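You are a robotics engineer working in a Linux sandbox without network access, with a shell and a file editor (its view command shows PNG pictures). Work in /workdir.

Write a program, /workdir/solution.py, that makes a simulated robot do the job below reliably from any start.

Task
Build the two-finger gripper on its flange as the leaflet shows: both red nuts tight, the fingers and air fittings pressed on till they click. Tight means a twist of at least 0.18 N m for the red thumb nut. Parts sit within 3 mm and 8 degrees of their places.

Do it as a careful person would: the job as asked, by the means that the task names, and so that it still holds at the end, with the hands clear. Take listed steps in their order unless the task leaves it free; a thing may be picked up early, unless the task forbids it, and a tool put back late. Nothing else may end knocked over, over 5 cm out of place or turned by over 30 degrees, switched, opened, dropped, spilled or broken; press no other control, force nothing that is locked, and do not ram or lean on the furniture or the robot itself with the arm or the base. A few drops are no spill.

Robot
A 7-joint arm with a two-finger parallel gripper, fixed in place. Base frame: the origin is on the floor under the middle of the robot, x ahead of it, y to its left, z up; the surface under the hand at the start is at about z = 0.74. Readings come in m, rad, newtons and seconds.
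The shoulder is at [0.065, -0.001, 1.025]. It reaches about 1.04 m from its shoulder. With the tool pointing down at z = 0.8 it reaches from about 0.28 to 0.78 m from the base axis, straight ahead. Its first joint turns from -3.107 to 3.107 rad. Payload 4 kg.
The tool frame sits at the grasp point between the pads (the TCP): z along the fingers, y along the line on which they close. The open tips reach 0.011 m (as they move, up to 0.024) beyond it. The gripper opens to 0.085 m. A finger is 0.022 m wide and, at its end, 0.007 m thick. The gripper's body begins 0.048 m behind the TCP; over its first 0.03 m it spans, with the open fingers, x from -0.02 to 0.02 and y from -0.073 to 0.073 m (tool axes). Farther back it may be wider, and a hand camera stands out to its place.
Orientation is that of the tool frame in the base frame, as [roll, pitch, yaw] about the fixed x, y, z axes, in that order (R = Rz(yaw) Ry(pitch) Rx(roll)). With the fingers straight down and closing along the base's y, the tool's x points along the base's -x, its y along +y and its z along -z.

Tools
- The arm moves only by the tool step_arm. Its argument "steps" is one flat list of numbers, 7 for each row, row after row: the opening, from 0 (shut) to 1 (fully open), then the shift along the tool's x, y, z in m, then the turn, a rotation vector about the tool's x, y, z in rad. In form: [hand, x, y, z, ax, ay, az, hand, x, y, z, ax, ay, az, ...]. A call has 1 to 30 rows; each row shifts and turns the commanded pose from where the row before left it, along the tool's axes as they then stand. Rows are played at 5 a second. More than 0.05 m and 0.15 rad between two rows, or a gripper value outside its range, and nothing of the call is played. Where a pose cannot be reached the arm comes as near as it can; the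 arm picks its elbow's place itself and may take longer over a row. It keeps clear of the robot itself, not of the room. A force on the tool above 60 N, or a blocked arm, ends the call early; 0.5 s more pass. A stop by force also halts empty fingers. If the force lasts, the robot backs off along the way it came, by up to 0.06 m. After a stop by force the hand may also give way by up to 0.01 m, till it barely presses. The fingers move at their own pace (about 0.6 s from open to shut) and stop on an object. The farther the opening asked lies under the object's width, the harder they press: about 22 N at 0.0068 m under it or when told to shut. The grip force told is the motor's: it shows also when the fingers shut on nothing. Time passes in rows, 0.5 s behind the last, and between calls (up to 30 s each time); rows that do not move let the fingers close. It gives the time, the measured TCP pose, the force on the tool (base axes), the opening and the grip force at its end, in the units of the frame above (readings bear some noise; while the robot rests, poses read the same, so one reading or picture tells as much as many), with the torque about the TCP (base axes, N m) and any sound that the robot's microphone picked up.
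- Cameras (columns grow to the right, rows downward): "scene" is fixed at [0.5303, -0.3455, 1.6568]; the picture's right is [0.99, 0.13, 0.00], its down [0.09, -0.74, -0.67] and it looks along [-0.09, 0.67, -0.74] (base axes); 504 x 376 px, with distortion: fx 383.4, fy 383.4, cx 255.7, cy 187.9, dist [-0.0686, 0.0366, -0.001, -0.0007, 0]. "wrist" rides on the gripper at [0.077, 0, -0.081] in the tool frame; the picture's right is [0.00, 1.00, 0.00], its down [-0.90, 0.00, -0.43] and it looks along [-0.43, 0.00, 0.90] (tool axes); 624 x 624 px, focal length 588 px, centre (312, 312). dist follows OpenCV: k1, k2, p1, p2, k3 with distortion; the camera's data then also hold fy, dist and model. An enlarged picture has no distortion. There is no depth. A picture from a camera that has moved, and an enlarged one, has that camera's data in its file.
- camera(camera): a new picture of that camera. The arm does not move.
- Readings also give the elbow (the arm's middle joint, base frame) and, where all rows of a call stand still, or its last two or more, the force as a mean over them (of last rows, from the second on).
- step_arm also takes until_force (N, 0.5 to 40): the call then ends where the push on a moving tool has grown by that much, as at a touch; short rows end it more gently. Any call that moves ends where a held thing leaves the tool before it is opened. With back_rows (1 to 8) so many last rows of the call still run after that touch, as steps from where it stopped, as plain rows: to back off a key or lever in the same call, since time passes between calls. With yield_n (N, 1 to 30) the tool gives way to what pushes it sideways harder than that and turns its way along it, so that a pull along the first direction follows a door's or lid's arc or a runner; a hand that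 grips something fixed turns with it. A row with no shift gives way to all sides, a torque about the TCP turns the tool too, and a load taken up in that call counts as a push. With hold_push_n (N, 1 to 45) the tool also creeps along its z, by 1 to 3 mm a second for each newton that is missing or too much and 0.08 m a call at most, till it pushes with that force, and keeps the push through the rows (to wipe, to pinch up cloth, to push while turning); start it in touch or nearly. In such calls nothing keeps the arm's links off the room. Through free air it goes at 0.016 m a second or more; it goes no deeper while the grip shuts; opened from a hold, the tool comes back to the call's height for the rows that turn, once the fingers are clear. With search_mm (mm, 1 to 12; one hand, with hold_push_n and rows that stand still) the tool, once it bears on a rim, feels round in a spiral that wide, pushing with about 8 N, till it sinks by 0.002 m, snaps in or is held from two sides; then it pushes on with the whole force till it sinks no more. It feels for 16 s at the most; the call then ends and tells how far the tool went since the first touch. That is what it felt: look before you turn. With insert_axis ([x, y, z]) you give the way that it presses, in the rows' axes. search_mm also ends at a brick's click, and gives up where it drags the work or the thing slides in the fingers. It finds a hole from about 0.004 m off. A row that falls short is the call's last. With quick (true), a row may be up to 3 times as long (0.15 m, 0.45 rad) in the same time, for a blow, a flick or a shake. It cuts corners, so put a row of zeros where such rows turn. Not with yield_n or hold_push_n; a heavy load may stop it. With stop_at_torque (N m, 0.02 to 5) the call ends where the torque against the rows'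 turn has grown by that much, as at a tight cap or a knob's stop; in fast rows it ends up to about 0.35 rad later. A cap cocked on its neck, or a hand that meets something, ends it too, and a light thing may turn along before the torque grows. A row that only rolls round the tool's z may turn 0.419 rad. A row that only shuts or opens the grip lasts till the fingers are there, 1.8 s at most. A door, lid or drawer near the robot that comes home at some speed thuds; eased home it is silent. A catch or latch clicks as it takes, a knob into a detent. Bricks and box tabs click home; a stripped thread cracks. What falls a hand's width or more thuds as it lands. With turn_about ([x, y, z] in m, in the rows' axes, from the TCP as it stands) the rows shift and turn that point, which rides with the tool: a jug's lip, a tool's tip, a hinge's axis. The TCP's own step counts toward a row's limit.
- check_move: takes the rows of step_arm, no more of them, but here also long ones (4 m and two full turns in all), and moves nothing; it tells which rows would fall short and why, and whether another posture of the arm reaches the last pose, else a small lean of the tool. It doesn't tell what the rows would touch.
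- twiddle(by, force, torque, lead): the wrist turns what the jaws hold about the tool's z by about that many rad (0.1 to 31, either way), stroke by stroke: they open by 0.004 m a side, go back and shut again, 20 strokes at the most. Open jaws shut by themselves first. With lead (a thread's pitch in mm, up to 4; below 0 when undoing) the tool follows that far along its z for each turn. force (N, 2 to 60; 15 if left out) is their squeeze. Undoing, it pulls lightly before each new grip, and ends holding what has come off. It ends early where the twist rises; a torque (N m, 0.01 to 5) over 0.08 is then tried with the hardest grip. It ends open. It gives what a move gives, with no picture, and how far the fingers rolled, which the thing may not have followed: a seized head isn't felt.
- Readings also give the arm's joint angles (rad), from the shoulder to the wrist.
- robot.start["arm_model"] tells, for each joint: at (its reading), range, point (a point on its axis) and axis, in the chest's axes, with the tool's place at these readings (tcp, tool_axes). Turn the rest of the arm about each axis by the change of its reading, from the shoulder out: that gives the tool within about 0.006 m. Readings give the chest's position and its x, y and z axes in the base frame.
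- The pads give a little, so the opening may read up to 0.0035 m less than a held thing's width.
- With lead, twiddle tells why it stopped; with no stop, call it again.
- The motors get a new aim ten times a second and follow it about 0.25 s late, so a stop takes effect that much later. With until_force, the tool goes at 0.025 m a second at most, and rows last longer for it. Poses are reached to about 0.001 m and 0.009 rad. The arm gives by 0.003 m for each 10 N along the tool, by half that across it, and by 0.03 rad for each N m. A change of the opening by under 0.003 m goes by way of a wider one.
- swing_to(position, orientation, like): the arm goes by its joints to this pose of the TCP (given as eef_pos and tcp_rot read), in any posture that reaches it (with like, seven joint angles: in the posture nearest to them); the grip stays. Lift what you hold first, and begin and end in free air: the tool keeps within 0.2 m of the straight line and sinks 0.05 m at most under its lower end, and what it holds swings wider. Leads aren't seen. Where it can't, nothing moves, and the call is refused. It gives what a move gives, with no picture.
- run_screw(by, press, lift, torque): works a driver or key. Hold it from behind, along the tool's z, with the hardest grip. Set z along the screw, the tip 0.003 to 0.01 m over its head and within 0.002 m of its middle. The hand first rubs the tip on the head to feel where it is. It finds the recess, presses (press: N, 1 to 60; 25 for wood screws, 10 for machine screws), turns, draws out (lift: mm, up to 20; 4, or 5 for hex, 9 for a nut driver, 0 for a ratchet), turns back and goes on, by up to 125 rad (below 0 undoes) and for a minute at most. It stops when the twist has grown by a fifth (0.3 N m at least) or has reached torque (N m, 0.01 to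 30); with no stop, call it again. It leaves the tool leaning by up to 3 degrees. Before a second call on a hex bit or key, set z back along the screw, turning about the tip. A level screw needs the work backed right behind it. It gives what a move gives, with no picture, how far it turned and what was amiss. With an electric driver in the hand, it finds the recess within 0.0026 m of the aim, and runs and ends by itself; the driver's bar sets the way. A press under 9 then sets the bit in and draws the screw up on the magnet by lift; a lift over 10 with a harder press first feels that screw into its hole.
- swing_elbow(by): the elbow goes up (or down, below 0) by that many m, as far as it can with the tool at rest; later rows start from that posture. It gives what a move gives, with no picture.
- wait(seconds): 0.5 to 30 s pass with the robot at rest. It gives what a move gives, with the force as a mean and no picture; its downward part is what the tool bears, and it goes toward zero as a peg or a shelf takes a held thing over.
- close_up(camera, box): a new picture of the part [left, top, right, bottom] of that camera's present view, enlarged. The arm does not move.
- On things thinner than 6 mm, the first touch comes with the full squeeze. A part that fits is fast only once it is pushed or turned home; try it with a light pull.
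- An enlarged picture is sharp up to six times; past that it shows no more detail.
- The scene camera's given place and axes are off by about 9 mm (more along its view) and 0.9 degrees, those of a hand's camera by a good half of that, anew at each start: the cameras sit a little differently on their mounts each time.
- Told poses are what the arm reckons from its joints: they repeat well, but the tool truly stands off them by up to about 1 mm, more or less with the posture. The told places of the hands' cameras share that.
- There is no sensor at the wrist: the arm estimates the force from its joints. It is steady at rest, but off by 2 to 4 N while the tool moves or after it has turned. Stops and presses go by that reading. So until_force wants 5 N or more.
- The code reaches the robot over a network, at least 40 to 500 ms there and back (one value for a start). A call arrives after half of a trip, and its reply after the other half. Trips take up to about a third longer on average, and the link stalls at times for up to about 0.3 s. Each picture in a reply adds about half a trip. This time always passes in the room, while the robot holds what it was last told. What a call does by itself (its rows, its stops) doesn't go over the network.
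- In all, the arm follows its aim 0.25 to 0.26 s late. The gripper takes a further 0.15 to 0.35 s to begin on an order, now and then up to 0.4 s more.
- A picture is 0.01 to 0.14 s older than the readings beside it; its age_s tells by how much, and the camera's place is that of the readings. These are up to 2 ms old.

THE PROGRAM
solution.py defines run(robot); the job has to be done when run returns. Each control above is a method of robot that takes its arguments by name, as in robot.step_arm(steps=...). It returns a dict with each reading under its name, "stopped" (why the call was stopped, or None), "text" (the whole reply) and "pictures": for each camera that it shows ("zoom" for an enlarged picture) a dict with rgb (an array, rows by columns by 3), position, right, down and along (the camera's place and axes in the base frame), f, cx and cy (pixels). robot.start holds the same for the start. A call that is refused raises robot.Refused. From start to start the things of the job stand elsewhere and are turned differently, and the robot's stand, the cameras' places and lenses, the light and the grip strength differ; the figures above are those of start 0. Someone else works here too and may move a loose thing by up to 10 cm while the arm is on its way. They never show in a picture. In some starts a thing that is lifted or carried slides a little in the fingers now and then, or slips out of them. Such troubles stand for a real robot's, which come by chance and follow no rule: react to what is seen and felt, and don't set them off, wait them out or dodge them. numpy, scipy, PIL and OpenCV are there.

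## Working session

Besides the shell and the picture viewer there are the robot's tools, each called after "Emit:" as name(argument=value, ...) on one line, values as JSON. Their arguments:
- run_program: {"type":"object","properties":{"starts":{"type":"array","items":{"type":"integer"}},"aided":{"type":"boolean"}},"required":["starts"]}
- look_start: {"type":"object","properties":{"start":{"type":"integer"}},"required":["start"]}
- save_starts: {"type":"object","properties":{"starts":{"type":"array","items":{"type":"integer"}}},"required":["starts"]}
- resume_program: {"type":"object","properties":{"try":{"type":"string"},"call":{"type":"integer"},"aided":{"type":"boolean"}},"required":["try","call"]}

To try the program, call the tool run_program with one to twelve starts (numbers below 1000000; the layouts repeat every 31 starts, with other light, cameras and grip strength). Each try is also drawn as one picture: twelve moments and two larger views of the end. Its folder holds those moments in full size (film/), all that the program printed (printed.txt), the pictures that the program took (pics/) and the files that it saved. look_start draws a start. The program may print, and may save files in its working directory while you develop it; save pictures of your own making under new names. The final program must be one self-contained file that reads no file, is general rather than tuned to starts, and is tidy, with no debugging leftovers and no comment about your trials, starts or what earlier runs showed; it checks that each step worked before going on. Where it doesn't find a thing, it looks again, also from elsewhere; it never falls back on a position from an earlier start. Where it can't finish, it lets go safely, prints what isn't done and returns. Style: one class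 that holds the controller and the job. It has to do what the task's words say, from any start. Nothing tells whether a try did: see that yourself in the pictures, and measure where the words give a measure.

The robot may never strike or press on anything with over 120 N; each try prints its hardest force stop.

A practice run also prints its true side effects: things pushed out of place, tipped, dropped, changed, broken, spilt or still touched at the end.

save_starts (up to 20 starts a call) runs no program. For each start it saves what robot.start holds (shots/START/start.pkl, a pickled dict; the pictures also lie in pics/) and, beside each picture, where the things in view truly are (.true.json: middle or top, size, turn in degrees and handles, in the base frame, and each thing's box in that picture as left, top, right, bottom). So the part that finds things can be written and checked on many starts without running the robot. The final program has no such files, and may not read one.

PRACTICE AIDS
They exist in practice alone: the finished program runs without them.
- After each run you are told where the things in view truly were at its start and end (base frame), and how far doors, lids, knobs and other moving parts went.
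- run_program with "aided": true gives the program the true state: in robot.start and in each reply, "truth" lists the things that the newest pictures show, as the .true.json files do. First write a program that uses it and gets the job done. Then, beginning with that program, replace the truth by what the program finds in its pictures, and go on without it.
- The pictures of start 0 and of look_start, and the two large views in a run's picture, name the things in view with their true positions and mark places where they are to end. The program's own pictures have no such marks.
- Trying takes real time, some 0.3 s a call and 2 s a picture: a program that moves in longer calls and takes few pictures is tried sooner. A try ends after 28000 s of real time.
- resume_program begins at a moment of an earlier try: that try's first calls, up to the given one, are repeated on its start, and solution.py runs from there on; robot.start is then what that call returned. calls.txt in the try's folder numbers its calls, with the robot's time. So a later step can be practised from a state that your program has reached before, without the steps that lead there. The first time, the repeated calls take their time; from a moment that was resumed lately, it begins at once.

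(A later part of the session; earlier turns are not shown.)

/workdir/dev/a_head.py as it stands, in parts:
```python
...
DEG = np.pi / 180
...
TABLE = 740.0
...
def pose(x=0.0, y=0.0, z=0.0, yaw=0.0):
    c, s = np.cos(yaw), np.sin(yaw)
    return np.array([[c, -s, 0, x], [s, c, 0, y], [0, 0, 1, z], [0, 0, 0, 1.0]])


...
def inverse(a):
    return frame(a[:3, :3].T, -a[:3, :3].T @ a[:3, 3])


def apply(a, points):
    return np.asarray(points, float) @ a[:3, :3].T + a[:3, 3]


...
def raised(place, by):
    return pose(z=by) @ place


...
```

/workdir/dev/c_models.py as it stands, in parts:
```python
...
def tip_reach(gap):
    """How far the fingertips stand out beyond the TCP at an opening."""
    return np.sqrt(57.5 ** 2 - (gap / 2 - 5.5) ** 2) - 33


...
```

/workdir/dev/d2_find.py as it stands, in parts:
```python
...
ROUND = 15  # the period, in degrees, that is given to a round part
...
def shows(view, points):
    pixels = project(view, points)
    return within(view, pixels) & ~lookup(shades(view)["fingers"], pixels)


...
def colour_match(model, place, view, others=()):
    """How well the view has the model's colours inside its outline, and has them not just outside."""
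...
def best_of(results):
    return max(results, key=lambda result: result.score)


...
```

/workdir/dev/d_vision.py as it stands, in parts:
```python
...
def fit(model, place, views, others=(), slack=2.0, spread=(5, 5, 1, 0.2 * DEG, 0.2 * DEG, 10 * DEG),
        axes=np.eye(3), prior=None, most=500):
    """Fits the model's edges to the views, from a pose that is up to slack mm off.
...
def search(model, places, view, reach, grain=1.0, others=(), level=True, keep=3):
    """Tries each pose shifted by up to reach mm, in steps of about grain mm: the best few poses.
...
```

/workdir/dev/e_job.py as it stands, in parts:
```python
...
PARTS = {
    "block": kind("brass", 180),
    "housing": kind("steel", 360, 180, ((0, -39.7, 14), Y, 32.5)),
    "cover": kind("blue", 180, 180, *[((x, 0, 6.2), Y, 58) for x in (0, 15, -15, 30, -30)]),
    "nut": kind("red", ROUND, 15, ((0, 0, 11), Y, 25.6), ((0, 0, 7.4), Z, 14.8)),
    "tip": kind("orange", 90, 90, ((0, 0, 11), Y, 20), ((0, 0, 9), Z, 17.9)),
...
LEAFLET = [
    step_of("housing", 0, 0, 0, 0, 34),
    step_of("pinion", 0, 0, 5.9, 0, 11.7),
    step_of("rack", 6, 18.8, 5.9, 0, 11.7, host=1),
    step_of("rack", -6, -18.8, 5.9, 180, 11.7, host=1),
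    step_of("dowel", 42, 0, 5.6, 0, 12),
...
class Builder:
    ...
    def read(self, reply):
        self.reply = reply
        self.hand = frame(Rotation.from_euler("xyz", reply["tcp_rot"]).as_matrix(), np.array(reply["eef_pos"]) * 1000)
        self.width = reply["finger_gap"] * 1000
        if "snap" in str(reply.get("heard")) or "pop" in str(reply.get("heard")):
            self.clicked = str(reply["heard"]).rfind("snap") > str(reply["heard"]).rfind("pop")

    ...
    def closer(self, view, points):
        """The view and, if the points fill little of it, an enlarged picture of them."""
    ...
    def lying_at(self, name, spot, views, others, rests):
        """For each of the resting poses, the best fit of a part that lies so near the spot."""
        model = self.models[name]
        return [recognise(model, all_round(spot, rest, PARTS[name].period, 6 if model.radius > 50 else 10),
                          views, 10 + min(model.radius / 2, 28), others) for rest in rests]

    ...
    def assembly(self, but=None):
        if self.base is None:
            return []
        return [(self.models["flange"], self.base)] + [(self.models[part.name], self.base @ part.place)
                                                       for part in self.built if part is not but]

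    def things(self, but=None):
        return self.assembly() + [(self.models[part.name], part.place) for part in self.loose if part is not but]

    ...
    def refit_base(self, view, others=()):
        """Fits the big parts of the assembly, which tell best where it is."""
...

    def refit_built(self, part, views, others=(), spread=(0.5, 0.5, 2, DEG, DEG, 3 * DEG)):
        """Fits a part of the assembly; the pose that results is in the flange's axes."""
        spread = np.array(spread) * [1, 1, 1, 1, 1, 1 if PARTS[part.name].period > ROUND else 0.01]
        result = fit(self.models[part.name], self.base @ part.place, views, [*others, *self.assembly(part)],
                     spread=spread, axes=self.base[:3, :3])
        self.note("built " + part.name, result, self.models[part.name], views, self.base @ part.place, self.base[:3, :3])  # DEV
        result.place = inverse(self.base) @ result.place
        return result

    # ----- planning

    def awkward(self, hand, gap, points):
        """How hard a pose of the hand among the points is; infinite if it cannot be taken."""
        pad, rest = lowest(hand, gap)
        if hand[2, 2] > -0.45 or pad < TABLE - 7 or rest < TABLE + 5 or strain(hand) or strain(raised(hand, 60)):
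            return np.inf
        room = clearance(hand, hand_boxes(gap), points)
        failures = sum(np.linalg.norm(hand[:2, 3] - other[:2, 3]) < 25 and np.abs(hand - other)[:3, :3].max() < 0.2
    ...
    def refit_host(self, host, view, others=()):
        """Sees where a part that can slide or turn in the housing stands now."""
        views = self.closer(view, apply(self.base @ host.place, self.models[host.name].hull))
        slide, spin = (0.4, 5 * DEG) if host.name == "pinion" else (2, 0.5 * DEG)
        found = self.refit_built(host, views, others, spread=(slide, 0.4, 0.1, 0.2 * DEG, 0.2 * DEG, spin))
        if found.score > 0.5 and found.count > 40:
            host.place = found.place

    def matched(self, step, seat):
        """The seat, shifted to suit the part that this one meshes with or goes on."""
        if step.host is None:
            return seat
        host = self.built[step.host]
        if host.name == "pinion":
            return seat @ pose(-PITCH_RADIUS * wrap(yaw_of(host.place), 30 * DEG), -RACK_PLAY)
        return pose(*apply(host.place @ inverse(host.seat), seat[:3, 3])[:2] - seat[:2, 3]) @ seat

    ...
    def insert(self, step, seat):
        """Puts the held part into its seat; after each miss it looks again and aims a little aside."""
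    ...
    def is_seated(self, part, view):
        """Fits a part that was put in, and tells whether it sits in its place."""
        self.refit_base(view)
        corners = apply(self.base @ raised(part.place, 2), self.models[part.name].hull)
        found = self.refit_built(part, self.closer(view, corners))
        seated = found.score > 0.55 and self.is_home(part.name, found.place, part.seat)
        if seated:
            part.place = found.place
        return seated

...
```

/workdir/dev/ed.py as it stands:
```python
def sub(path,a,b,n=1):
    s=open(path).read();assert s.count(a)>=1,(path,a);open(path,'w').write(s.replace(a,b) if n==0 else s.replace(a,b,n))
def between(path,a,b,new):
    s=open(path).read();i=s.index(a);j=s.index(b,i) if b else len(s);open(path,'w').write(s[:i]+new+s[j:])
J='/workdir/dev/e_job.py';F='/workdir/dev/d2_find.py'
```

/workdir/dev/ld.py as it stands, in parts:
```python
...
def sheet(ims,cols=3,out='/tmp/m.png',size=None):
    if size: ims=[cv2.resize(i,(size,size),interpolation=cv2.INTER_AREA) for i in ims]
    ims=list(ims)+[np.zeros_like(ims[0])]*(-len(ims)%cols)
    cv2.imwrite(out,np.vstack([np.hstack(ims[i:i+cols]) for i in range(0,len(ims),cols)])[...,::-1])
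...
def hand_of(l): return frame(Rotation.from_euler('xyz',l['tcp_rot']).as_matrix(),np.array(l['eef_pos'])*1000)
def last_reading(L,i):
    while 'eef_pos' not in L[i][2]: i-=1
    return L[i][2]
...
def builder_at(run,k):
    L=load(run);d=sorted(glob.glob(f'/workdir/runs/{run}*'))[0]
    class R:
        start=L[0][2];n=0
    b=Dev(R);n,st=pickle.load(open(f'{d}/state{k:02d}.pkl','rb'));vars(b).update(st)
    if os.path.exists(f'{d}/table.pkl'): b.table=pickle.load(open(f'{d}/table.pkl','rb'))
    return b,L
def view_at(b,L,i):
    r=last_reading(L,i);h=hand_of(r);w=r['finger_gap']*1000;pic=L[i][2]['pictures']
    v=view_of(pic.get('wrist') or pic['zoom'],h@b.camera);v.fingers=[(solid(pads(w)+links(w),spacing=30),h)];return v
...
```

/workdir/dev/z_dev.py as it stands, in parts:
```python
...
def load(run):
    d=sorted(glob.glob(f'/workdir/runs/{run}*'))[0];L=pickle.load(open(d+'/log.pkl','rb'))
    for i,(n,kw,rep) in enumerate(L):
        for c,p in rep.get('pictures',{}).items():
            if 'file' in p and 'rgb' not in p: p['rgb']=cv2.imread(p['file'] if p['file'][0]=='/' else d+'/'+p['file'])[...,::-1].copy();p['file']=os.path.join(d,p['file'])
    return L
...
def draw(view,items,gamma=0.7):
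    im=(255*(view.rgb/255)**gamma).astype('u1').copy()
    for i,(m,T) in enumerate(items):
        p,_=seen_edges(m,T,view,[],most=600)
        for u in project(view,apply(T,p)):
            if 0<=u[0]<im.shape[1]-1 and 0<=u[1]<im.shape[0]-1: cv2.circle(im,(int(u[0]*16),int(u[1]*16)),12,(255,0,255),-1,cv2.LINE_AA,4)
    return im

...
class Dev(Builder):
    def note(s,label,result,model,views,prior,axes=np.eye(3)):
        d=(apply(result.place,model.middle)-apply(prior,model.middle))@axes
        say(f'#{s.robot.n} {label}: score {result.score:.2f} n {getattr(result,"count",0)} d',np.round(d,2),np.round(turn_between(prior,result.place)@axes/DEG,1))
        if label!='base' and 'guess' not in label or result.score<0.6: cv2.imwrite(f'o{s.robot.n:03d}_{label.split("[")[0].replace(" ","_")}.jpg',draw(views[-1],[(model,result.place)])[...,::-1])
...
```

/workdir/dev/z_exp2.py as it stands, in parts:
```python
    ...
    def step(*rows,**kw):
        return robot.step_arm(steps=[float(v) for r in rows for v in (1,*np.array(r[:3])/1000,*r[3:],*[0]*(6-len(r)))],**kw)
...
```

```bash
cd /tmp/w; cat > t8.py <<'EOF'
import sys; sys.path.insert(0,'/workdir/dev')
from ld import *
import re
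ims=[]
for run,i,name in (('031_start36',86,'rack'),('031_start36',144,'rack'),('031_start46',86,'rack'),('031_start64',87,'rack'),('034_start65',500,'cover'),('034_start46',281,'cover'),('032_start42',293,'dowel'),('034_start71',816,'sensor')):
    txt=open(f'/workdir/runs/{run}/dev.txt').read()
    ks=[k for k in range(16) if os.path.exists(f'/workdir/runs/{run}/state{k:02d}.pkl') and pickle.load(open(f'/workdir/runs/{run}/state{k:02d}.pkl','rb'))[0]<=i]
    b,L=builder_at(run,ks[-1]);v=view_at(b,L,i)
    plan=[m for m in re.finditer(r'#(\d+) PLAN '+name+r'[^\[]*\[([^\]]*)\]',txt) if int(m[1])<=i][-1]
    spot=np.array(plan[2].split(),float);m=b.models[name]
    others=[(mm,p) for mm,p in b.things() if mm is not m or np.linalg.norm(p[:2,3]-spot[:2])>30]
    R=b.lying_at(name,(*spot[:2],TABLE),[v],others,b.rests[name]);r=best_of(R)
    f=fit(m,r.place,[v],others,2,(4,4,.05,.001,.001,.1),most=150)
    print(run,i,name,'score',round(r.score,2),'edges',round(f.score,2),f.count,'colour',round(colour_match(m,r.place,v,others),2),'shown',round(shows(v,apply(r.place,m.hull)).mean(),2))
    ims.append(draw(v,[(m,r.place)]))
sheet(ims,4,size=420)
EOF
python t8.py
```

```text
031_start36 86 rack score 0.53 edges 0.53 155 colour 1.0 shown 1.0
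031_start36 144 rack score 0.81 edges 0.83 184 colour 0.98 shown 1.0
031_start46 86 rack score 0.65 edges 0.9 157 colour 1.0 shown 1.0
031_start64 87 rack score 0.68 edges 0.69 150 colour 1.0 shown 1.0
034_start65 500 cover score 0.54 edges 0.54 133 colour 1.0 shown 1.0
034_start46 281 cover score 0.33 edges 0.93 159 colour 1.0 shown 0.5
032_start42 293 dowel score 0.6 edges 0.7 178 colour 0.86 shown 1.0
034_start71 816 sensor score 0.62 edges 0.76 171 colour 0.85 shown 1.0
```

View /tmp/m.png

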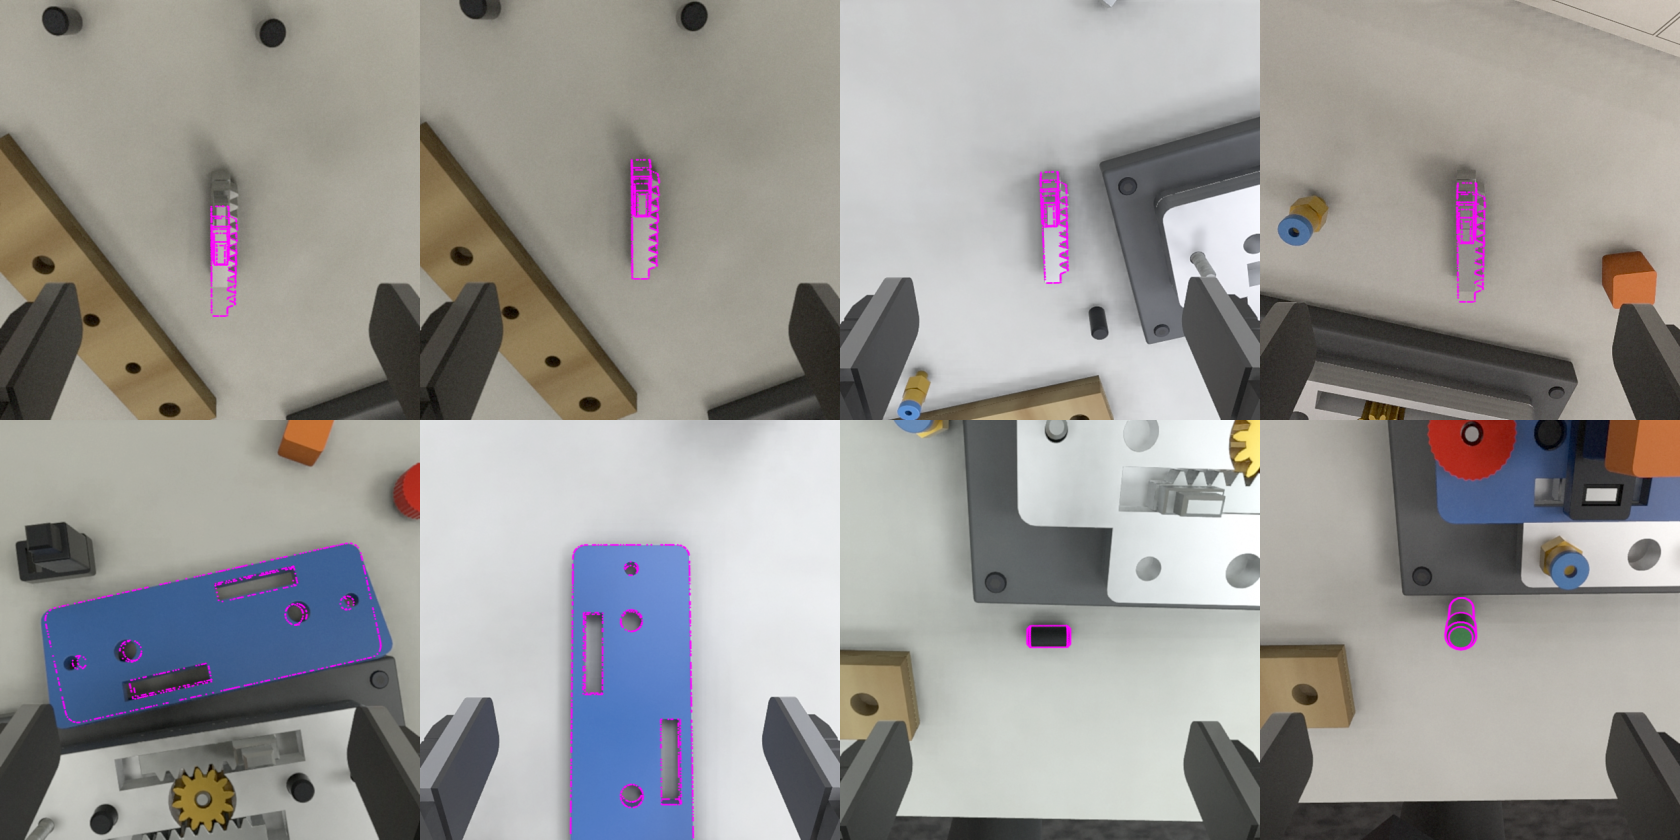

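```bash
cd /workdir/runs; awk '/FORCED DROP finger/{f=1} f' 034_start65/dev.txt | cut -c1-200 | head -110
```

```text
#926 FORCED DROP finger carry [526. 348. 864.]
#928 RECOVER
#960 SURVEY 1 cpu 11 block(256,447)0.95 tip(673,425)1.0 tip(749,193)0.99 sensor(452,171)0.91 fitting(364,256)0.78 fitting(241,548)0.78 finger(621,298 up-0.1)0.92 finger(564,520)0.81
#963 base: score 0.97 n 526 d [-0.01 -0.01  0.14] [-0.  0.  0.]
#964 built rack: score 0.81 n 786 d [-0.02 -0.43 -0.02] [ 0.1  0.  -0.2]
#964 PLAN finger t 2098.9 at [564. 520. 740.] up 1.00 cost 3.2/6.5 gap 25.9 pt (0, 0, 27) lean 15/15 roll 36/-79 
#967 guess finger[0.9, 0.9, 0.25, 0.18, 0.33, 0.12, 0.2, 0.9]: score 0.90 n 193 d [ 0.35 -0.44 -0.02] [-0.  -0.   0.1]
#968 loose finger[(0.88,1200),(0.88,1200),(0.88,1200)]: score 0.88 n 1200 d [ 0.35 -0.39 -0.03] [-0.  -0.   0.2]
#971 picked gap 16.1 force 42.6
#976 held finger: score 0.77 n 1100 d [-0.06  0.02  0.06] [-0.4 -0.   0. ]
#976 base: score 0.94 n 294 d [ 0.04 -0.17  0.19] [-0.1  0.1  0.1]
#977 built rack: score 0.56 n 112 d [-3.07  0.19  0.  ] [0.2 0.1 0.7]
#979 INSERT finger aside [0. 0.] height 7.97 clicked False shift [-3.69 -0.42] off [-0.08  1.14] F [-0.1, 0.3, -0.7]
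#983 held finger: score 0.77 n 1098 d [-0.02 -0.01  0.02] [0.1 0.  0. ]
#983 base: score 0.93 n 289 d [ 0.18  0.22 -0.08] [-0.1  0.   0. ]
#984 built rack: score 0.76 n 182 d [0.53 0.56 0.02] [ 0.2 -0.4  0.5]
#986 INSERT finger aside [ 0.  -0.1] height 8.13 clicked False shift [-3.06  0.19] off [0.18 0.77] F [-0.3, 0.0, 1.5]
#990 held finger: score 0.77 n 1094 d [-0.01 -0.    0.  ] [0.1 0.  0. ]
#990 base: score 0.94 n 277 d [-0.36 -0.01 -0.1 ] [-0.1  0.1  0.1]
#991 built rack: score 0.67 n 148 d [-0.87  0.1   0.01] [ 0.2 -0.5 -0.1]
#993 INSERT finger aside [ 0.  -0.4] height 8.03 clicked False shift [-4.02 -0.07] off [0.68 0.78] F [-1.2, -1.7, 2.1]
#997 held finger: score 0.76 n 1094 d [ 0.   -0.   -0.01] [ 0.1 -0.   0. ]
#997 base: score 0.94 n 282 d [ 0.27 -0.1   0.1 ] [-0.1  0.  -0. ]
#998 built rack: score 0.73 n 148 d [-1.75  1.6   0.04] [-0.6 -0.  -0.4]
#1000 INSERT finger aside [-0.2 -0.4] height 8.05 clicked False shift [-6.1   1.45] off [-0.34  0.09] F [0.1, -1.4, -0.6]
#1004 held finger: score 0.77 n 1094 d [ 0.   -0.   -0.01] [0. 0. 0.]
#1004 base: score 0.96 n 291 d [ 0.19  0.05 -0.18] [-0.1  0.  -0. ]
#1005 built rack: score 0.56 n 144 d [-0.03  0.72  0.02] [ 0.  -0.3  0.1]
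#1007 INSERT finger aside [ 0.2 -0.6] height 8.31 clicked False shift [-5.72  2.01] off [-0.4   0.29] F [-0.2, 0.3, -1.0]
#1011 held finger: score 0.77 n 1094 d [-0.01 -0.    0.  ] [ 0.  0. -0.]
#1011 base: score 0.94 n 297 d [-0.4  -0.13  0.18] [-0.   0.1 -0.1]
#1012 built rack: score 0.54 n 134 d [0.17 0.43 0.  ] [-0.   0.3 -0.1]
#1014 INSERT finger aside [ 0.5 -0.7] height 7.86 clicked False shift [-5.25  2.31] off [0.06 0.95] F [-0.2, -1.8, -0.8]
#1018 held finger: score 0.77 n 1094 d [-0. -0. -0.] [0. 0. 0.]
#1018 base: score 0.96 n 300 d [ 0.07  0.16 -0.07] [-0.1  0.   0. ]
#1019 built rack: score 0.70 n 138 d [-0.95 -0.69 -0.02] [ 0.1  0.7 -0.5]
#1021 INSERT finger aside [ 0.4 -0.8] height 8.22 clicked False shift [-6.38  1.33] off [0.05 0.53] F [0.1, -3.0, 1.5]
#1022 RECOVER
#1028 held finger: score 0.79 n 1094 d [ 0.01  0.01 -0.04] [ 0.  -0.  -0.1]
#1062 SURVEY 2 cpu 13 block(256,447)0.97 tip(673,425)1.0 tip(750,193)0.99 sensor(453,171)0.89 fitting(241,548)0.76 fitting(364,255)0.76 finger(621,298 up-0.1)0.92 finger(381,496)0.83
#1065 base: score 0.97 n 508 d [-0.17 -0.05  0.09] [-0.   0.  -0.1]
#1066 built rack: score 0.59 n 782 d [ 3.58 -1.49  0.01] [-0.1 -0.1 -0.2]
#1066 PLAN finger t 2252.9 at [381. 496. 740.] up 1.00 cost 0.0/0.5 gap 25.9 pt (0, 0, 27) lean 0/1 roll 7/-79 
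#1069 guess finger[0.82, 0.82, 0.2, 0.32, 0.29, 0.18, 0.29, 0.82]: score 0.82 n 197 d [-0.54 -0.11 -0.01] [ 0.  -0.   0.4]
#1070 loose finger[(0.82,1278),(0.82,1278),(0.82,1278)]: score 0.82 n 1278 d [-0.58 -0.08  0.01] [-0.  -0.   0.3]
#1073 picked gap 16.1 force 42.5
#1078 held finger: score 0.81 n 1114 d [0.25 0.01 0.2 ] [-0.1  0.  -0. ]
#1078 base: score 0.94 n 320 d [ 0.04 -0.31 -0.15] [-0.  -0.   0.3]
#1079 built rack: score 0.69 n 294 d [-0.35  0.08 -0.03] [-0.   0.2  0.2]
#1081 INSERT finger aside [0. 0.] height 8.29 clicked False shift [-3.55  0.72] off [0.47 0.44] F [-2.0, 0.4, 0.2]
#1085 held finger: score 0.81 n 1114 d [-0.04 -0.    0.06] [0.  0.  0.1]
#1085 base: score 0.93 n 322 d [ 0.08  0.3  -0.24] [-0. -0.  0.]
#1086 built rack: score 0.66 n 296 d [ 0.09 -0.16 -0.02] [0.  0.1 0.1]
#1088 INSERT finger aside [-0.2 -0.2] height 8.55 clicked False shift [-3.63  0.39] off [0.18 0.44] F [0.2, 0.9, 2.3]
#1092 held finger: score 0.81 n 1114 d [-0.01 -0.    0.02] [0. 0. 0.]
#1092 base: score 0.93 n 322 d [ 0.05 -0.02 -0.  ] [-0. -0.  0.]
#1093 built rack: score 0.70 n 300 d [-0.15 -0.02 -0.01] [-0.1  0.1  0.3]
#1095 INSERT finger aside [ 0.  -0.6] height 8.43 clicked False shift [-3.47  0.09] off [-0.01  0.64] F [-0.1, -1.5, 0.7]
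#1099 held finger: score 0.80 n 1116 d [-0.01 -0.    0.01] [0. 0. 0.]
#1099 base: score 0.93 n 324 d [ 0.12 -0.04 -0.  ] [-0. -0. -0.]
#1100 built rack: score 0.75 n 290 d [ 0.13 -0.46  0.01] [-0.  -0.   0.8]
#1102 INSERT finger aside [-0.2 -0.7] height 8.29 clicked False shift [-3.32 -0.2 ] off [0.05 0.56] F [-2.1, -1.8, 0.5]
#1106 held finger: score 0.83 n 1116 d [-0. -0. -0.] [0. 0. 0.]
#1106 base: score 0.93 n 313 d [-0.16 -0.05  0.01] [-0.  0. -0.]
#1107 built rack: score 0.71 n 290 d [-0.02 -0.19  0.02] [-0.1 -0.1  0.5]
#1109 INSERT finger aside [ 0.6 -0.6] height 8.48 clicked False shift [-2.4  -0.11] off [-0.11  0.29] F [-0.4, -2.1, 0.6]
#1113 held finger: score 0.83 n 1116 d [-0.   -0.    0.01] [0. 0. 0.]
#1113 base: score 0.93 n 313 d [-0.05  0.03 -0.07] [0.  0.  0.1]
#1114 built rack: score 0.72 n 286 d [ 0.13 -0.16  0.02] [-0.1 -0.1  0.2]
#1116 INSERT finger aside [-0.9  0.2] height 8.66 clicked False shift [-3.74  0.6 ] off [0.31 0.56] F [1.0, 1.3, 0.6]
#1120 held finger: score 0.81 n 1116 d [-0.01  0.    0.  ] [-0. -0. -0.]
#1120 base: score 0.94 n 319 d [ 0.23  0.22 -0.13] [ 0.  -0.  -0.1]
#1121 built rack: score 0.70 n 288 d [-0.01  0.03  0.03] [-0.1 -0.1 -0.1]
#1123 INSERT finger aside [-0.9 -0.3] height 8.37 clicked False shift [-3.79  0.1 ] off [-0.1   0.02] F [-1.7, -1.0, 0.1]
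#1124 RECOVER
#1129 held finger: score 0.79 n 1116 d [ 0.08 -0.   -0.06] [-0.   0.  -0.1]
#1163 SURVEY 3 cpu 9 block(256,447)0.87 tip(750,193)1.0 tip(673,425)1.0 sensor(452,171)0.9 fitting(241,548)0.77 fitting(364,256)0.74 finger(621,297 up-0.1)0.94 finger(381,496)0.83
#1166 base: score 0.96 n 505 d [-0.04 -0.2   0.34] [-0.   0.  -0.3]
#1167 built rack: score 0.98 n 788 d [ 3.09 -0.44 -0.02] [ 0.4  0.2 -1. ]
#1167 PLAN finger t 2399.0 at [381. 496. 740.] up 1.00 cost 3.1/6.4 gap 25.9 pt (0, 0, 27) lean 15/15 roll 8/-78 
#1170 guess finger[0.85, 0.85, 0.34, 0.41, 0.43, 0.17, 0.19, 0.85]: score 0.85 n 195 d [-0.03  0.02 -0.03] [-0.   0.  -0.3]
#1171 loose finger[(0.8,1274),(0.8,1274),(0.8,1274)]: score 0.80 n 1274 d [-0.05  0.01 -0.1 ] [-0.  -0.  -0.6]
#1174 picked gap 16.1 force 42.9
#1180 held finger: score 0.70 n 1178 d [-0.37  0.01  0.19] [0.1 0.1 0.2]
#1180 base: score 0.92 n 405 d [-0.12 -0.21 -0.21] [-0.  -0.1  0.4]
#1181 built rack: score 0.95 n 406 d [ 0.9   0.07 -0.  ] [ 0.3  0.3 -0.4]
#1183   t 2425.9 heard snap stop None gap 16.1 at [530. 344. 829.] F [-1.8, -0.3, 4.5]
#1183 INSERT finger aside [0. 0.] height -0.48 clicked True shift [ 0.73 -0.53] off [-0.97  0.38] F [-1.8, -0.3, 4.5]
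#1187 base: score 0.97 n 525 d [0.11 0.51 0.25] [ 0.  -0.  -0.3]
#1188 built finger: score 0.87 n 1226 d [-0.66 -0.1  -0.61] [ 0.6  0.2 -0. ]
#1191 base: score 0.96 n 478 d [-0.21 -0.04  0.19] [-0.  0.  0.]
#1192 built rack: score 0.77 n 838 d [ 0.96 -0.55 -0.  ] [ 0.3  0.  -0.4]
#1192 PLAN finger t 2437.2 at [621. 297. 751.] up -0.07 cost 27.2/40.9 gap 59 pt (0, 0, 24.5) lean 60/30 roll 69/42 PARK
#1195 guess finger[0.94, 0.16, 0.49, 0.94, 0.67, 0.29, 0.2, 0.94]: score 0.94 n 170 d [-0.16 -0.08 -0.01] [ 0.   0.  -0.2]
#1196 loose finger[(0.97,820),(0.97,820),(0.97,820)]: score 0.97 n 820 d [-0.17 -0.01 -0.05] [ 0.   0.  -0.2]
#1201 picked gap 48.8 force 42.3
#1204   t 2464.0 heard None stop stopped in row 16: the held thing left the tool; the commanded pose is now the measured one gap 0.0 at [602. 198. 792.] F [0.9, -1.0, 1.2]
#1204 RECOVER
#1237 SURVEY 1 cpu 11 block(256,447)0.94 tip(673,425)1.0 tip(750,193)0.99 sensor(452,171)0.9 fitting(241,548)0.78 fitting(364,256)0.77 finger(610,213)0.89
#1240 base: score 0.98 n 470 d [ 0.06 -0.24 -0.1 ] [-0.  0. -0.]
#1241 built rack: score 0.82 n 804 d [ 0.06 -0.09 -0.02] [-0.3  0.  -0.9]
#1241 PLAN finger t 2522.3 at [610. 213. 740.] up 1.00 cost 0.4/0.6 gap 25.9 pt (0, 0, 27) lean 0/1 roll -96/7 
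#1244 guess finger[0.91, 0.91, 0.15, 0.18, 0.17, 0.35, 0.17, 0.91]: score 0.91 n 172 d [ 0.08 -0.03 -0.01] [-0.   0.  -0.1]
#1245 loose finger[(0.86,1166),(0.86,1166),(0.86,1166)]: score 0.86 n 1166 d [ 0.02 -0.07  0.01] [-0.  -0.  -0.1]
#1248 picked gap 16.1 force 42.5
#1253 held finger: score 0.73 n 896 d [-0.48  0.03 -0.03] [-0.3 -0.1 -0.2]
#1253 base: score 0.88 n 442 d [ 0.04 -0.12 -0.29] [ 0.1 -0.1 -0. ]
#1254 built rack: score 1.00 n 6 d [-0.4  -0.97  0.04] [-0.   0.   0.1]
#1256   t 2549.5 heard snap stop None gap 16.1 at [490. 384. 828.] F [-1.5, -2.8, 4.6]
#1256 INSERT finger aside [0. 0.] height -0.79 clicked True shift [1.65 0.32] off [0.55 0.37] F [-1.5, -2.8, 4.6]
```

```bash
cd /workdir/runs; python - <<'EOF'
import glob,re
for host,part in (('rack','finger'),('finger','tip')):
  rows=[]
  for f in sorted(glob.glob('03[1-4]*/dev.txt')):
    if 'start65' in f: continue
    last=None;free=None;held=False
    for l in open(f):
        if ' held ' in l: held=True
        if 'PLAN' in l or 'RECOVER' in l or re.search(r'built '+part,l): held=False
        m=re.match(r'#(\d+) built '+host+r': score ([\d.]+) n (\d+) d (\[.*?\]) (\[.*\])',l)
        if m:
            if held: last=m
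            else: free=m
        m=re.match(r'#(\d+) INSERT '+part+r' aside \[(.*?)\] height (\S+)',l)
        if m and last: rows.append((f.split('/')[0],last[1],'free',free[2],free[4],'held',last[2],last[3],last[4],m[2],'OK' if float(m[3])<2 else 'MISS '+m[3]))
  print(host,len(rows),sum(r[-1]!='OK' for r in rows))
  for r in rows:
    d=[abs(float(x)) for x in r[8].strip('[]').split()]
    if r[-1]!='OK' or d[0]>0.9 or d[1]>0.7 or float(r[6])<0.7 or float(r[3])<0.75: print(*r)
EOF
```

```text
Traceback (most recent call last):
  File "<stdin>", line 15, in <module>
TypeError: 'NoneType' object is not subscriptable
```

```bash
cd /workdir/runs; cat > /tmp/w/hs.py <<'EOF'
import glob,re,sys
for host,part in (('rack','finger'),('finger','tip'),('pinion','rack')):
  rows=[]
  for f in sorted(glob.glob(sys.argv[1]+'/dev.txt')):
    if '034_start65' in f: continue
    last=None;free=[0,0,'1',0,'-'];held=False
    for l in open(f):
        if ' held ' in l: held=True
        if 'PLAN' in l or 'RECOVER' in l or re.search(r'built '+part,l): held=False
        m=re.match(r'#(\d+) built '+host+r': score ([\d.]+) n (\d+) d (\[.*?\]) (\[.*\])',l)
        if m:
            if held: last=m
            else: free=m
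        m=re.match(r'#(\d+) INSERT '+part+r' aside \[(.*?)\] height (\S+).*off (\[.*?\])',l)
        if m and last: rows.append((f.split('/')[0],last[1],'free',free[2],free[4],'held',last[2],last[3],last[4],m[2],m[4],'OK' if float(m[3])<2 else 'MISS '+m[3]))
  print(host,len(rows),sum(r[-1]!='OK' for r in rows))
  for r in rows if host!='pinion' else ():
    d=[abs(float(x)) for x in r[8].strip('[]').split()]
    if r[-1]!='OK' or d[0]>0.9 or d[1]>0.7 or float(r[6])<0.7 or float(r[3])<0.75: print(*r)
EOF
python /tmp/w/hs.py '03[1-4]*'
```

```text
rack 49 1
031_start105 294 free 0.80 [-0.11  0.51 -0.01] held 1.00 6 [-0.33 -0.95  0.04] 0. 0. [ 0.32 -0.92] MISS 8.18
031_start105 301 free 0.80 [-0.11  0.51 -0.01] held 1.00 6 [-0.33 -0.96  0.04]  0.  -0.2 [ 0.01 -0.15] OK
031_start31 293 free 1 - held 0.75 232 [-0.98 -0.02  0.04] 0. 0. [-0.07 -0.81] OK
031_start35 345 free 0.78 [0.31 0.18 0.02] held 0.00 0 [0. 0. 0.] 0. 0. [-0.1   0.12] OK
031_start38 261 free 1 - held 0.96 278 [0.09 0.79 0.01] 0. 0. [ 0.43 -0.07] OK
031_start63 316 free 0.82 [ 0.25  0.75 -0.02] held 1.00 4 [-0.45 -1.07  0.04] 0. 0. [0.34 0.62] OK
031_start68 396 free 0.94 [ 0.03 -0.03  0.03] held 1.00 4 [ 0.17 -0.72  0.03] 0. 0. [-0.35 -0.08] OK
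031_start96 267 free 1 - held 0.95 246 [-0.98  0.32  0.  ] 0. 0. [ 0.14 -0.03] OK
032_start32 625 free 0.80 [-0.02 -0.12 -0.  ] held 0.69 236 [ 0.03 -0.64  0.05] 0. 0. [0.04 0.47] OK
032_start34 557 free 1 - held 0.98 264 [-0.79  0.73  0.02] 0. 0. [ 0.03 -0.02] OK
032_start40 401 free 1 - held 0.93 266 [ 0.04  1.2  -0.06] 0. 0. [-0.01 -0.46] OK
032_start42 517 free 1 - held 0.84 288 [-1.11 -0.59  0.01] 0. 0. [0.22 0.17] OK
032_start42 542 free 0.67 [ 0.52  0.48 -0.  ] held 1.00 6 [ 0.02 -0.47  0.02] 0. 0. [-0.14 -0.44] OK
032_start66 552 free 1 - held 0.97 338 [-0.97  0.68  0.02] 0. 0. [0.49 0.17] OK
034_start46 614 free 0.95 [ 0.22 -0.37  0.01] held 0.00 0 [0. 0. 0.] 0. 0. [0.29 0.07] OK
034_start69 583 free 1 - held 0.73 206 [-0.1  -0.77  0.09] 0. 0. [0.44 0.35] OK
034_start71 566 free 0.85 [-0.19  0.    0.02] held 0.86 196 [-0.08 -1.   -0.01] 0. 0. [ 0.13 -0.23] OK
034_start77 634 free 1 - held 0.93 346 [ 0.65 -0.75  0.  ] 0. 0. [-0.28  0.1 ] OK
finger 47 2
031_start36 395 free 1 - held 0.75 1030 [-0.01  0.   -0.02] 0. 0. [1.14 0.39] MISS 10.47
031_start44 322 free 1 - held 0.80 1038 [-0.14  0.51 -0.01] 0. 0. [ 0.76 -0.66] MISS 11.20
pinion 75 25
```

```bash
cd /workdir/dev; python - <<'EOF'
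from ed import *
between(J,'    def refit_built(self','    # ----- planning','''    def refit_built(self, part, place, views, others=(), spread=(0.5, 0.5, 2, DEG, DEG, 3 * DEG)):
        """Fits a part of the assembly, from a pose and to a pose that are both in the flange's axes."""
        spread = np.array(spread) * [1, 1, 1, 1, 1, 1 if PARTS[part.name].period > ROUND else 0.01]
        result = fit(self.models[part.name], self.base @ place, views, [*others, *self.assembly(part)],
                     spread=spread, axes=self.base[:3, :3])
        self.note("built " + part.name, result, self.models[part.name], views, self.base @ part.place, self.base[:3, :3])  # DEV
        result.place = inverse(self.base) @ result.place
        return result

''')
between(J,'        found = self.refit_built(host, views','    def matched','''        spread = slide, 0.4, 0.1, 0.2 * DEG, 0.2 * DEG, spin
        found = self.refit_built(host, host.place, views, others, spread)
        if found.score < 0.8 and host.name != "pinion":
            slid = best_of([self.refit_built(host, pose(by) @ host.seat, views, others, spread) for by in range(-6, 7, 2)])
            found = slid if slid.score > found.score + 0.1 else found
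        if found.score > 0.7 and found.count > 150:
            host.place = found.place

''')
sub(J,"self.refit_built(part, self.closer(view, corners))","self.refit_built(part, part.place, self.closer(view, corners))")
EOF
cd /workdir/runs; grep -h "built pinion" 03[1-4]*/dev.txt | awk '{print $5,$7}' | sort -n | awk 'NR<12||NR%20==0' | tr '\n' ';'; echo;  grep -h "built pinion" 03[1-4]*/dev.txt | awk '{print $7,$5}' | sort -n | head -8 | tr '\n' ';'; echo; grep -h "built finger" 03[1-4]*/dev.txt | awk '{print $5,$7}' | sort -n | head -20 | tr '\n' ';'
cd /tmp/w; cat > t9.py <<'EOF'
import sys; sys.path.insert(0,'/workdir/dev')
from ld import *
b,L=builder_at('034_start65',9)
open('dev.txt','w')
host=b.built[2];step=LEAFLET[9]
ims=[]
for i,held,start in ((963,0,None),(976,1,None),(983,1,None),(1065,0,pose(-6.4,1.3)@host.seat),(1078,1,pose(-3.5,0.7)@host.seat)):
    v,z=view_at(b,L,i),view_at(b,L,i+1);b.closer=lambda *a:[v,z]
    if start is not None: host.place=start
    part=[]
    if held:
        h=hand_of(last_reading(L,i));m=b.models['finger']
        p=b.base@raised(step.seat,21);p=pose(*(apply(h,(0,0,tip_reach(16)-5))-apply(p,(0,0,27))))@p
        r=fit(m,p,[v],b.assembly(),4,(3,3,3,.02,.02,.02));part=[(m,r.place)];print('held',r.score)
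    b.refit_base(v,part);b.refit_host(host,v,part);print(i,host.place[:2,3]-host.seat[:2,3])
    ims.append(draw(z,[(b.models['rack'],b.base@host.place)]))
print(open('dev.txt').read());sheet(ims,3,size=520)
EOF
python t9.py
```

```text
0.62 176;0.64 174;0.68 130;0.72 116;0.72 172;0.72 178;0.72 82;0.73 130;0.73 206;0.75 164;0.75 168;0.78 682;0.80 678;0.82 684;0.84 232;0.86 628;
82 0.72;116 0.72;116 0.78;130 0.68;130 0.73;134 0.80;164 0.75;168 0.75;
0.73 1026;0.74 1042;0.74 1162;0.74 1226;0.75 1030;0.76 1016;0.76 1040;0.76 836;0.77 1248;0.78 1016;0.78 1068;0.78 1162;0.78 816;0.79 1062;0.79 1244;0.79 1276;0.79 870;0.80 1014;0.80 1018;0.80 1038;963 [-0.58 -0.28]
held 0.7077955814924252
976 [-0.28 -0.31]
held 0.7128413416697118
983 [-0.21 -0.27]
1065 [-0.25 -0.19]
held 0.8084467029657234
1078 [-0.27 -0.23]
#0 base: score 0.97 n 502 d [ 0.03 -0.07  0.24] [-0.  0. -0.]
#0 built rack: score 0.98 n 788 d [-0.83 -0.57 -0.01] [ 0.3  0.1 -0.1]
#0 base: score 0.95 n 97 d [-0.04  0.16  0.12] [-0.  0. -0.]
#0 built rack: score 0.43 n 112 d [-2.91 -0.2  -0.  ] [0.3 0.1 0.4]
#0 built rack: score 0.62 n 115 d [-5.23 -0.09 -0.68] [0.6 0.2 0.6]
#0 built rack: score 0.73 n 107 d [-5.21  0.49 -0.68] [0.4 0.2 1. ]
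#0 built rack: score 0.74 n 162 d [-2.58  0.5  -0.65] [ 0.4 -0.2  0.9]
#0 built rack: score 0.96 n 166 d [ 0.4  -0.09 -0.66] [0.2 0.3 0.3]
#0 built rack: score 0.49 n 247 d [ 2.34 -0.03 -0.65] [ 0.3 -0.1  0.1]
#0 built rack: score 0.54 n 254 d [ 2.33 -0.06 -0.66] [0.3 0.2 0.2]
#0 built rack: score 0.42 n 241 d [ 7.27 -0.07 -0.63] [-0.1  0.1 -0.6]
#0 base: score 0.93 n 118 d [0.2  0.1  0.02] [ 0.  -0.   0.1]
#0 built rack: score 0.96 n 206 d [0.05 0.01 0.04] [ 0.1 -0.1  0. ]
#0 base: score 0.96 n 504 d [-0.29 -0.25  0.11] [-0.  0. -0.]
#0 built rack: score 0.61 n 850 d [ 3.44 -0.59 -0.02] [-0.1 -0.1  0.1]
#0 built rack: score 0.74 n 770 d [ 5.38 -1.84  0.01] [ 0.  -0.  -0.6]
#0 built rack: score 0.80 n 767 d [ 6.11 -1.92  0.  ] [ 0.  -0.  -0.5]
#0 built rack: score 0.95 n 771 d [ 6.13 -1.53  0.01] [ 0.2 -0.  -0.2]
#0 built rack: score 0.95 n 771 d [ 6.13 -1.5   0.01] [ 0.2 -0.  -0.2]
#0 built rack: score 0.89 n 759 d [ 6.93 -1.44  0.03] [ 0.2  0.2 -0.3]
#0 built rack: score 0.89 n 759 d [ 6.93 -1.43  0.04] [ 0.2  0.2 -0.4]
#0 built rack: score 0.73 n 704 d [10.84 -1.42  0.03] [ 0.2 -0.  -0.3]
#0 base: score 0.98 n 33 d [ 0.28 -0.44  0.27] [-0. -0.  0.]
#0 built rack: score 0.67 n 278 d [-0.34 -0.45 -0.02] [0.2 0.1 1. ]
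#0 built rack: score 0.58 n 194 d [-3.81 -0.04  0.02] [-0.1 -0.  -1.1]
#0 built rack: score 0.68 n 277 d [-0.3  -0.59 -0.01] [0.1 0.  1.3]
#0 built rack: score 0.66 n 263 d [ 2.25 -0.86 -0.05] [ 0.   0.1 -0.1]
#0 built rack: score 0.94 n 260 d [ 3.32 -0.96  0.02] [0.1 0.3 0.1]
#0 built rack: score 0.94 n 260 d [ 3.32 -0.96  0.03] [0.1 0.3 0.1]
#0 built rack: score 0.67 n 266 d [ 6.89 -0.84  0.01] [ 0.1  0.1 -0.4]
#0 built rack: score 0.63 n 321 d [ 9.12 -0.86 -0.01] [ 0.   0.  -0.5]
```

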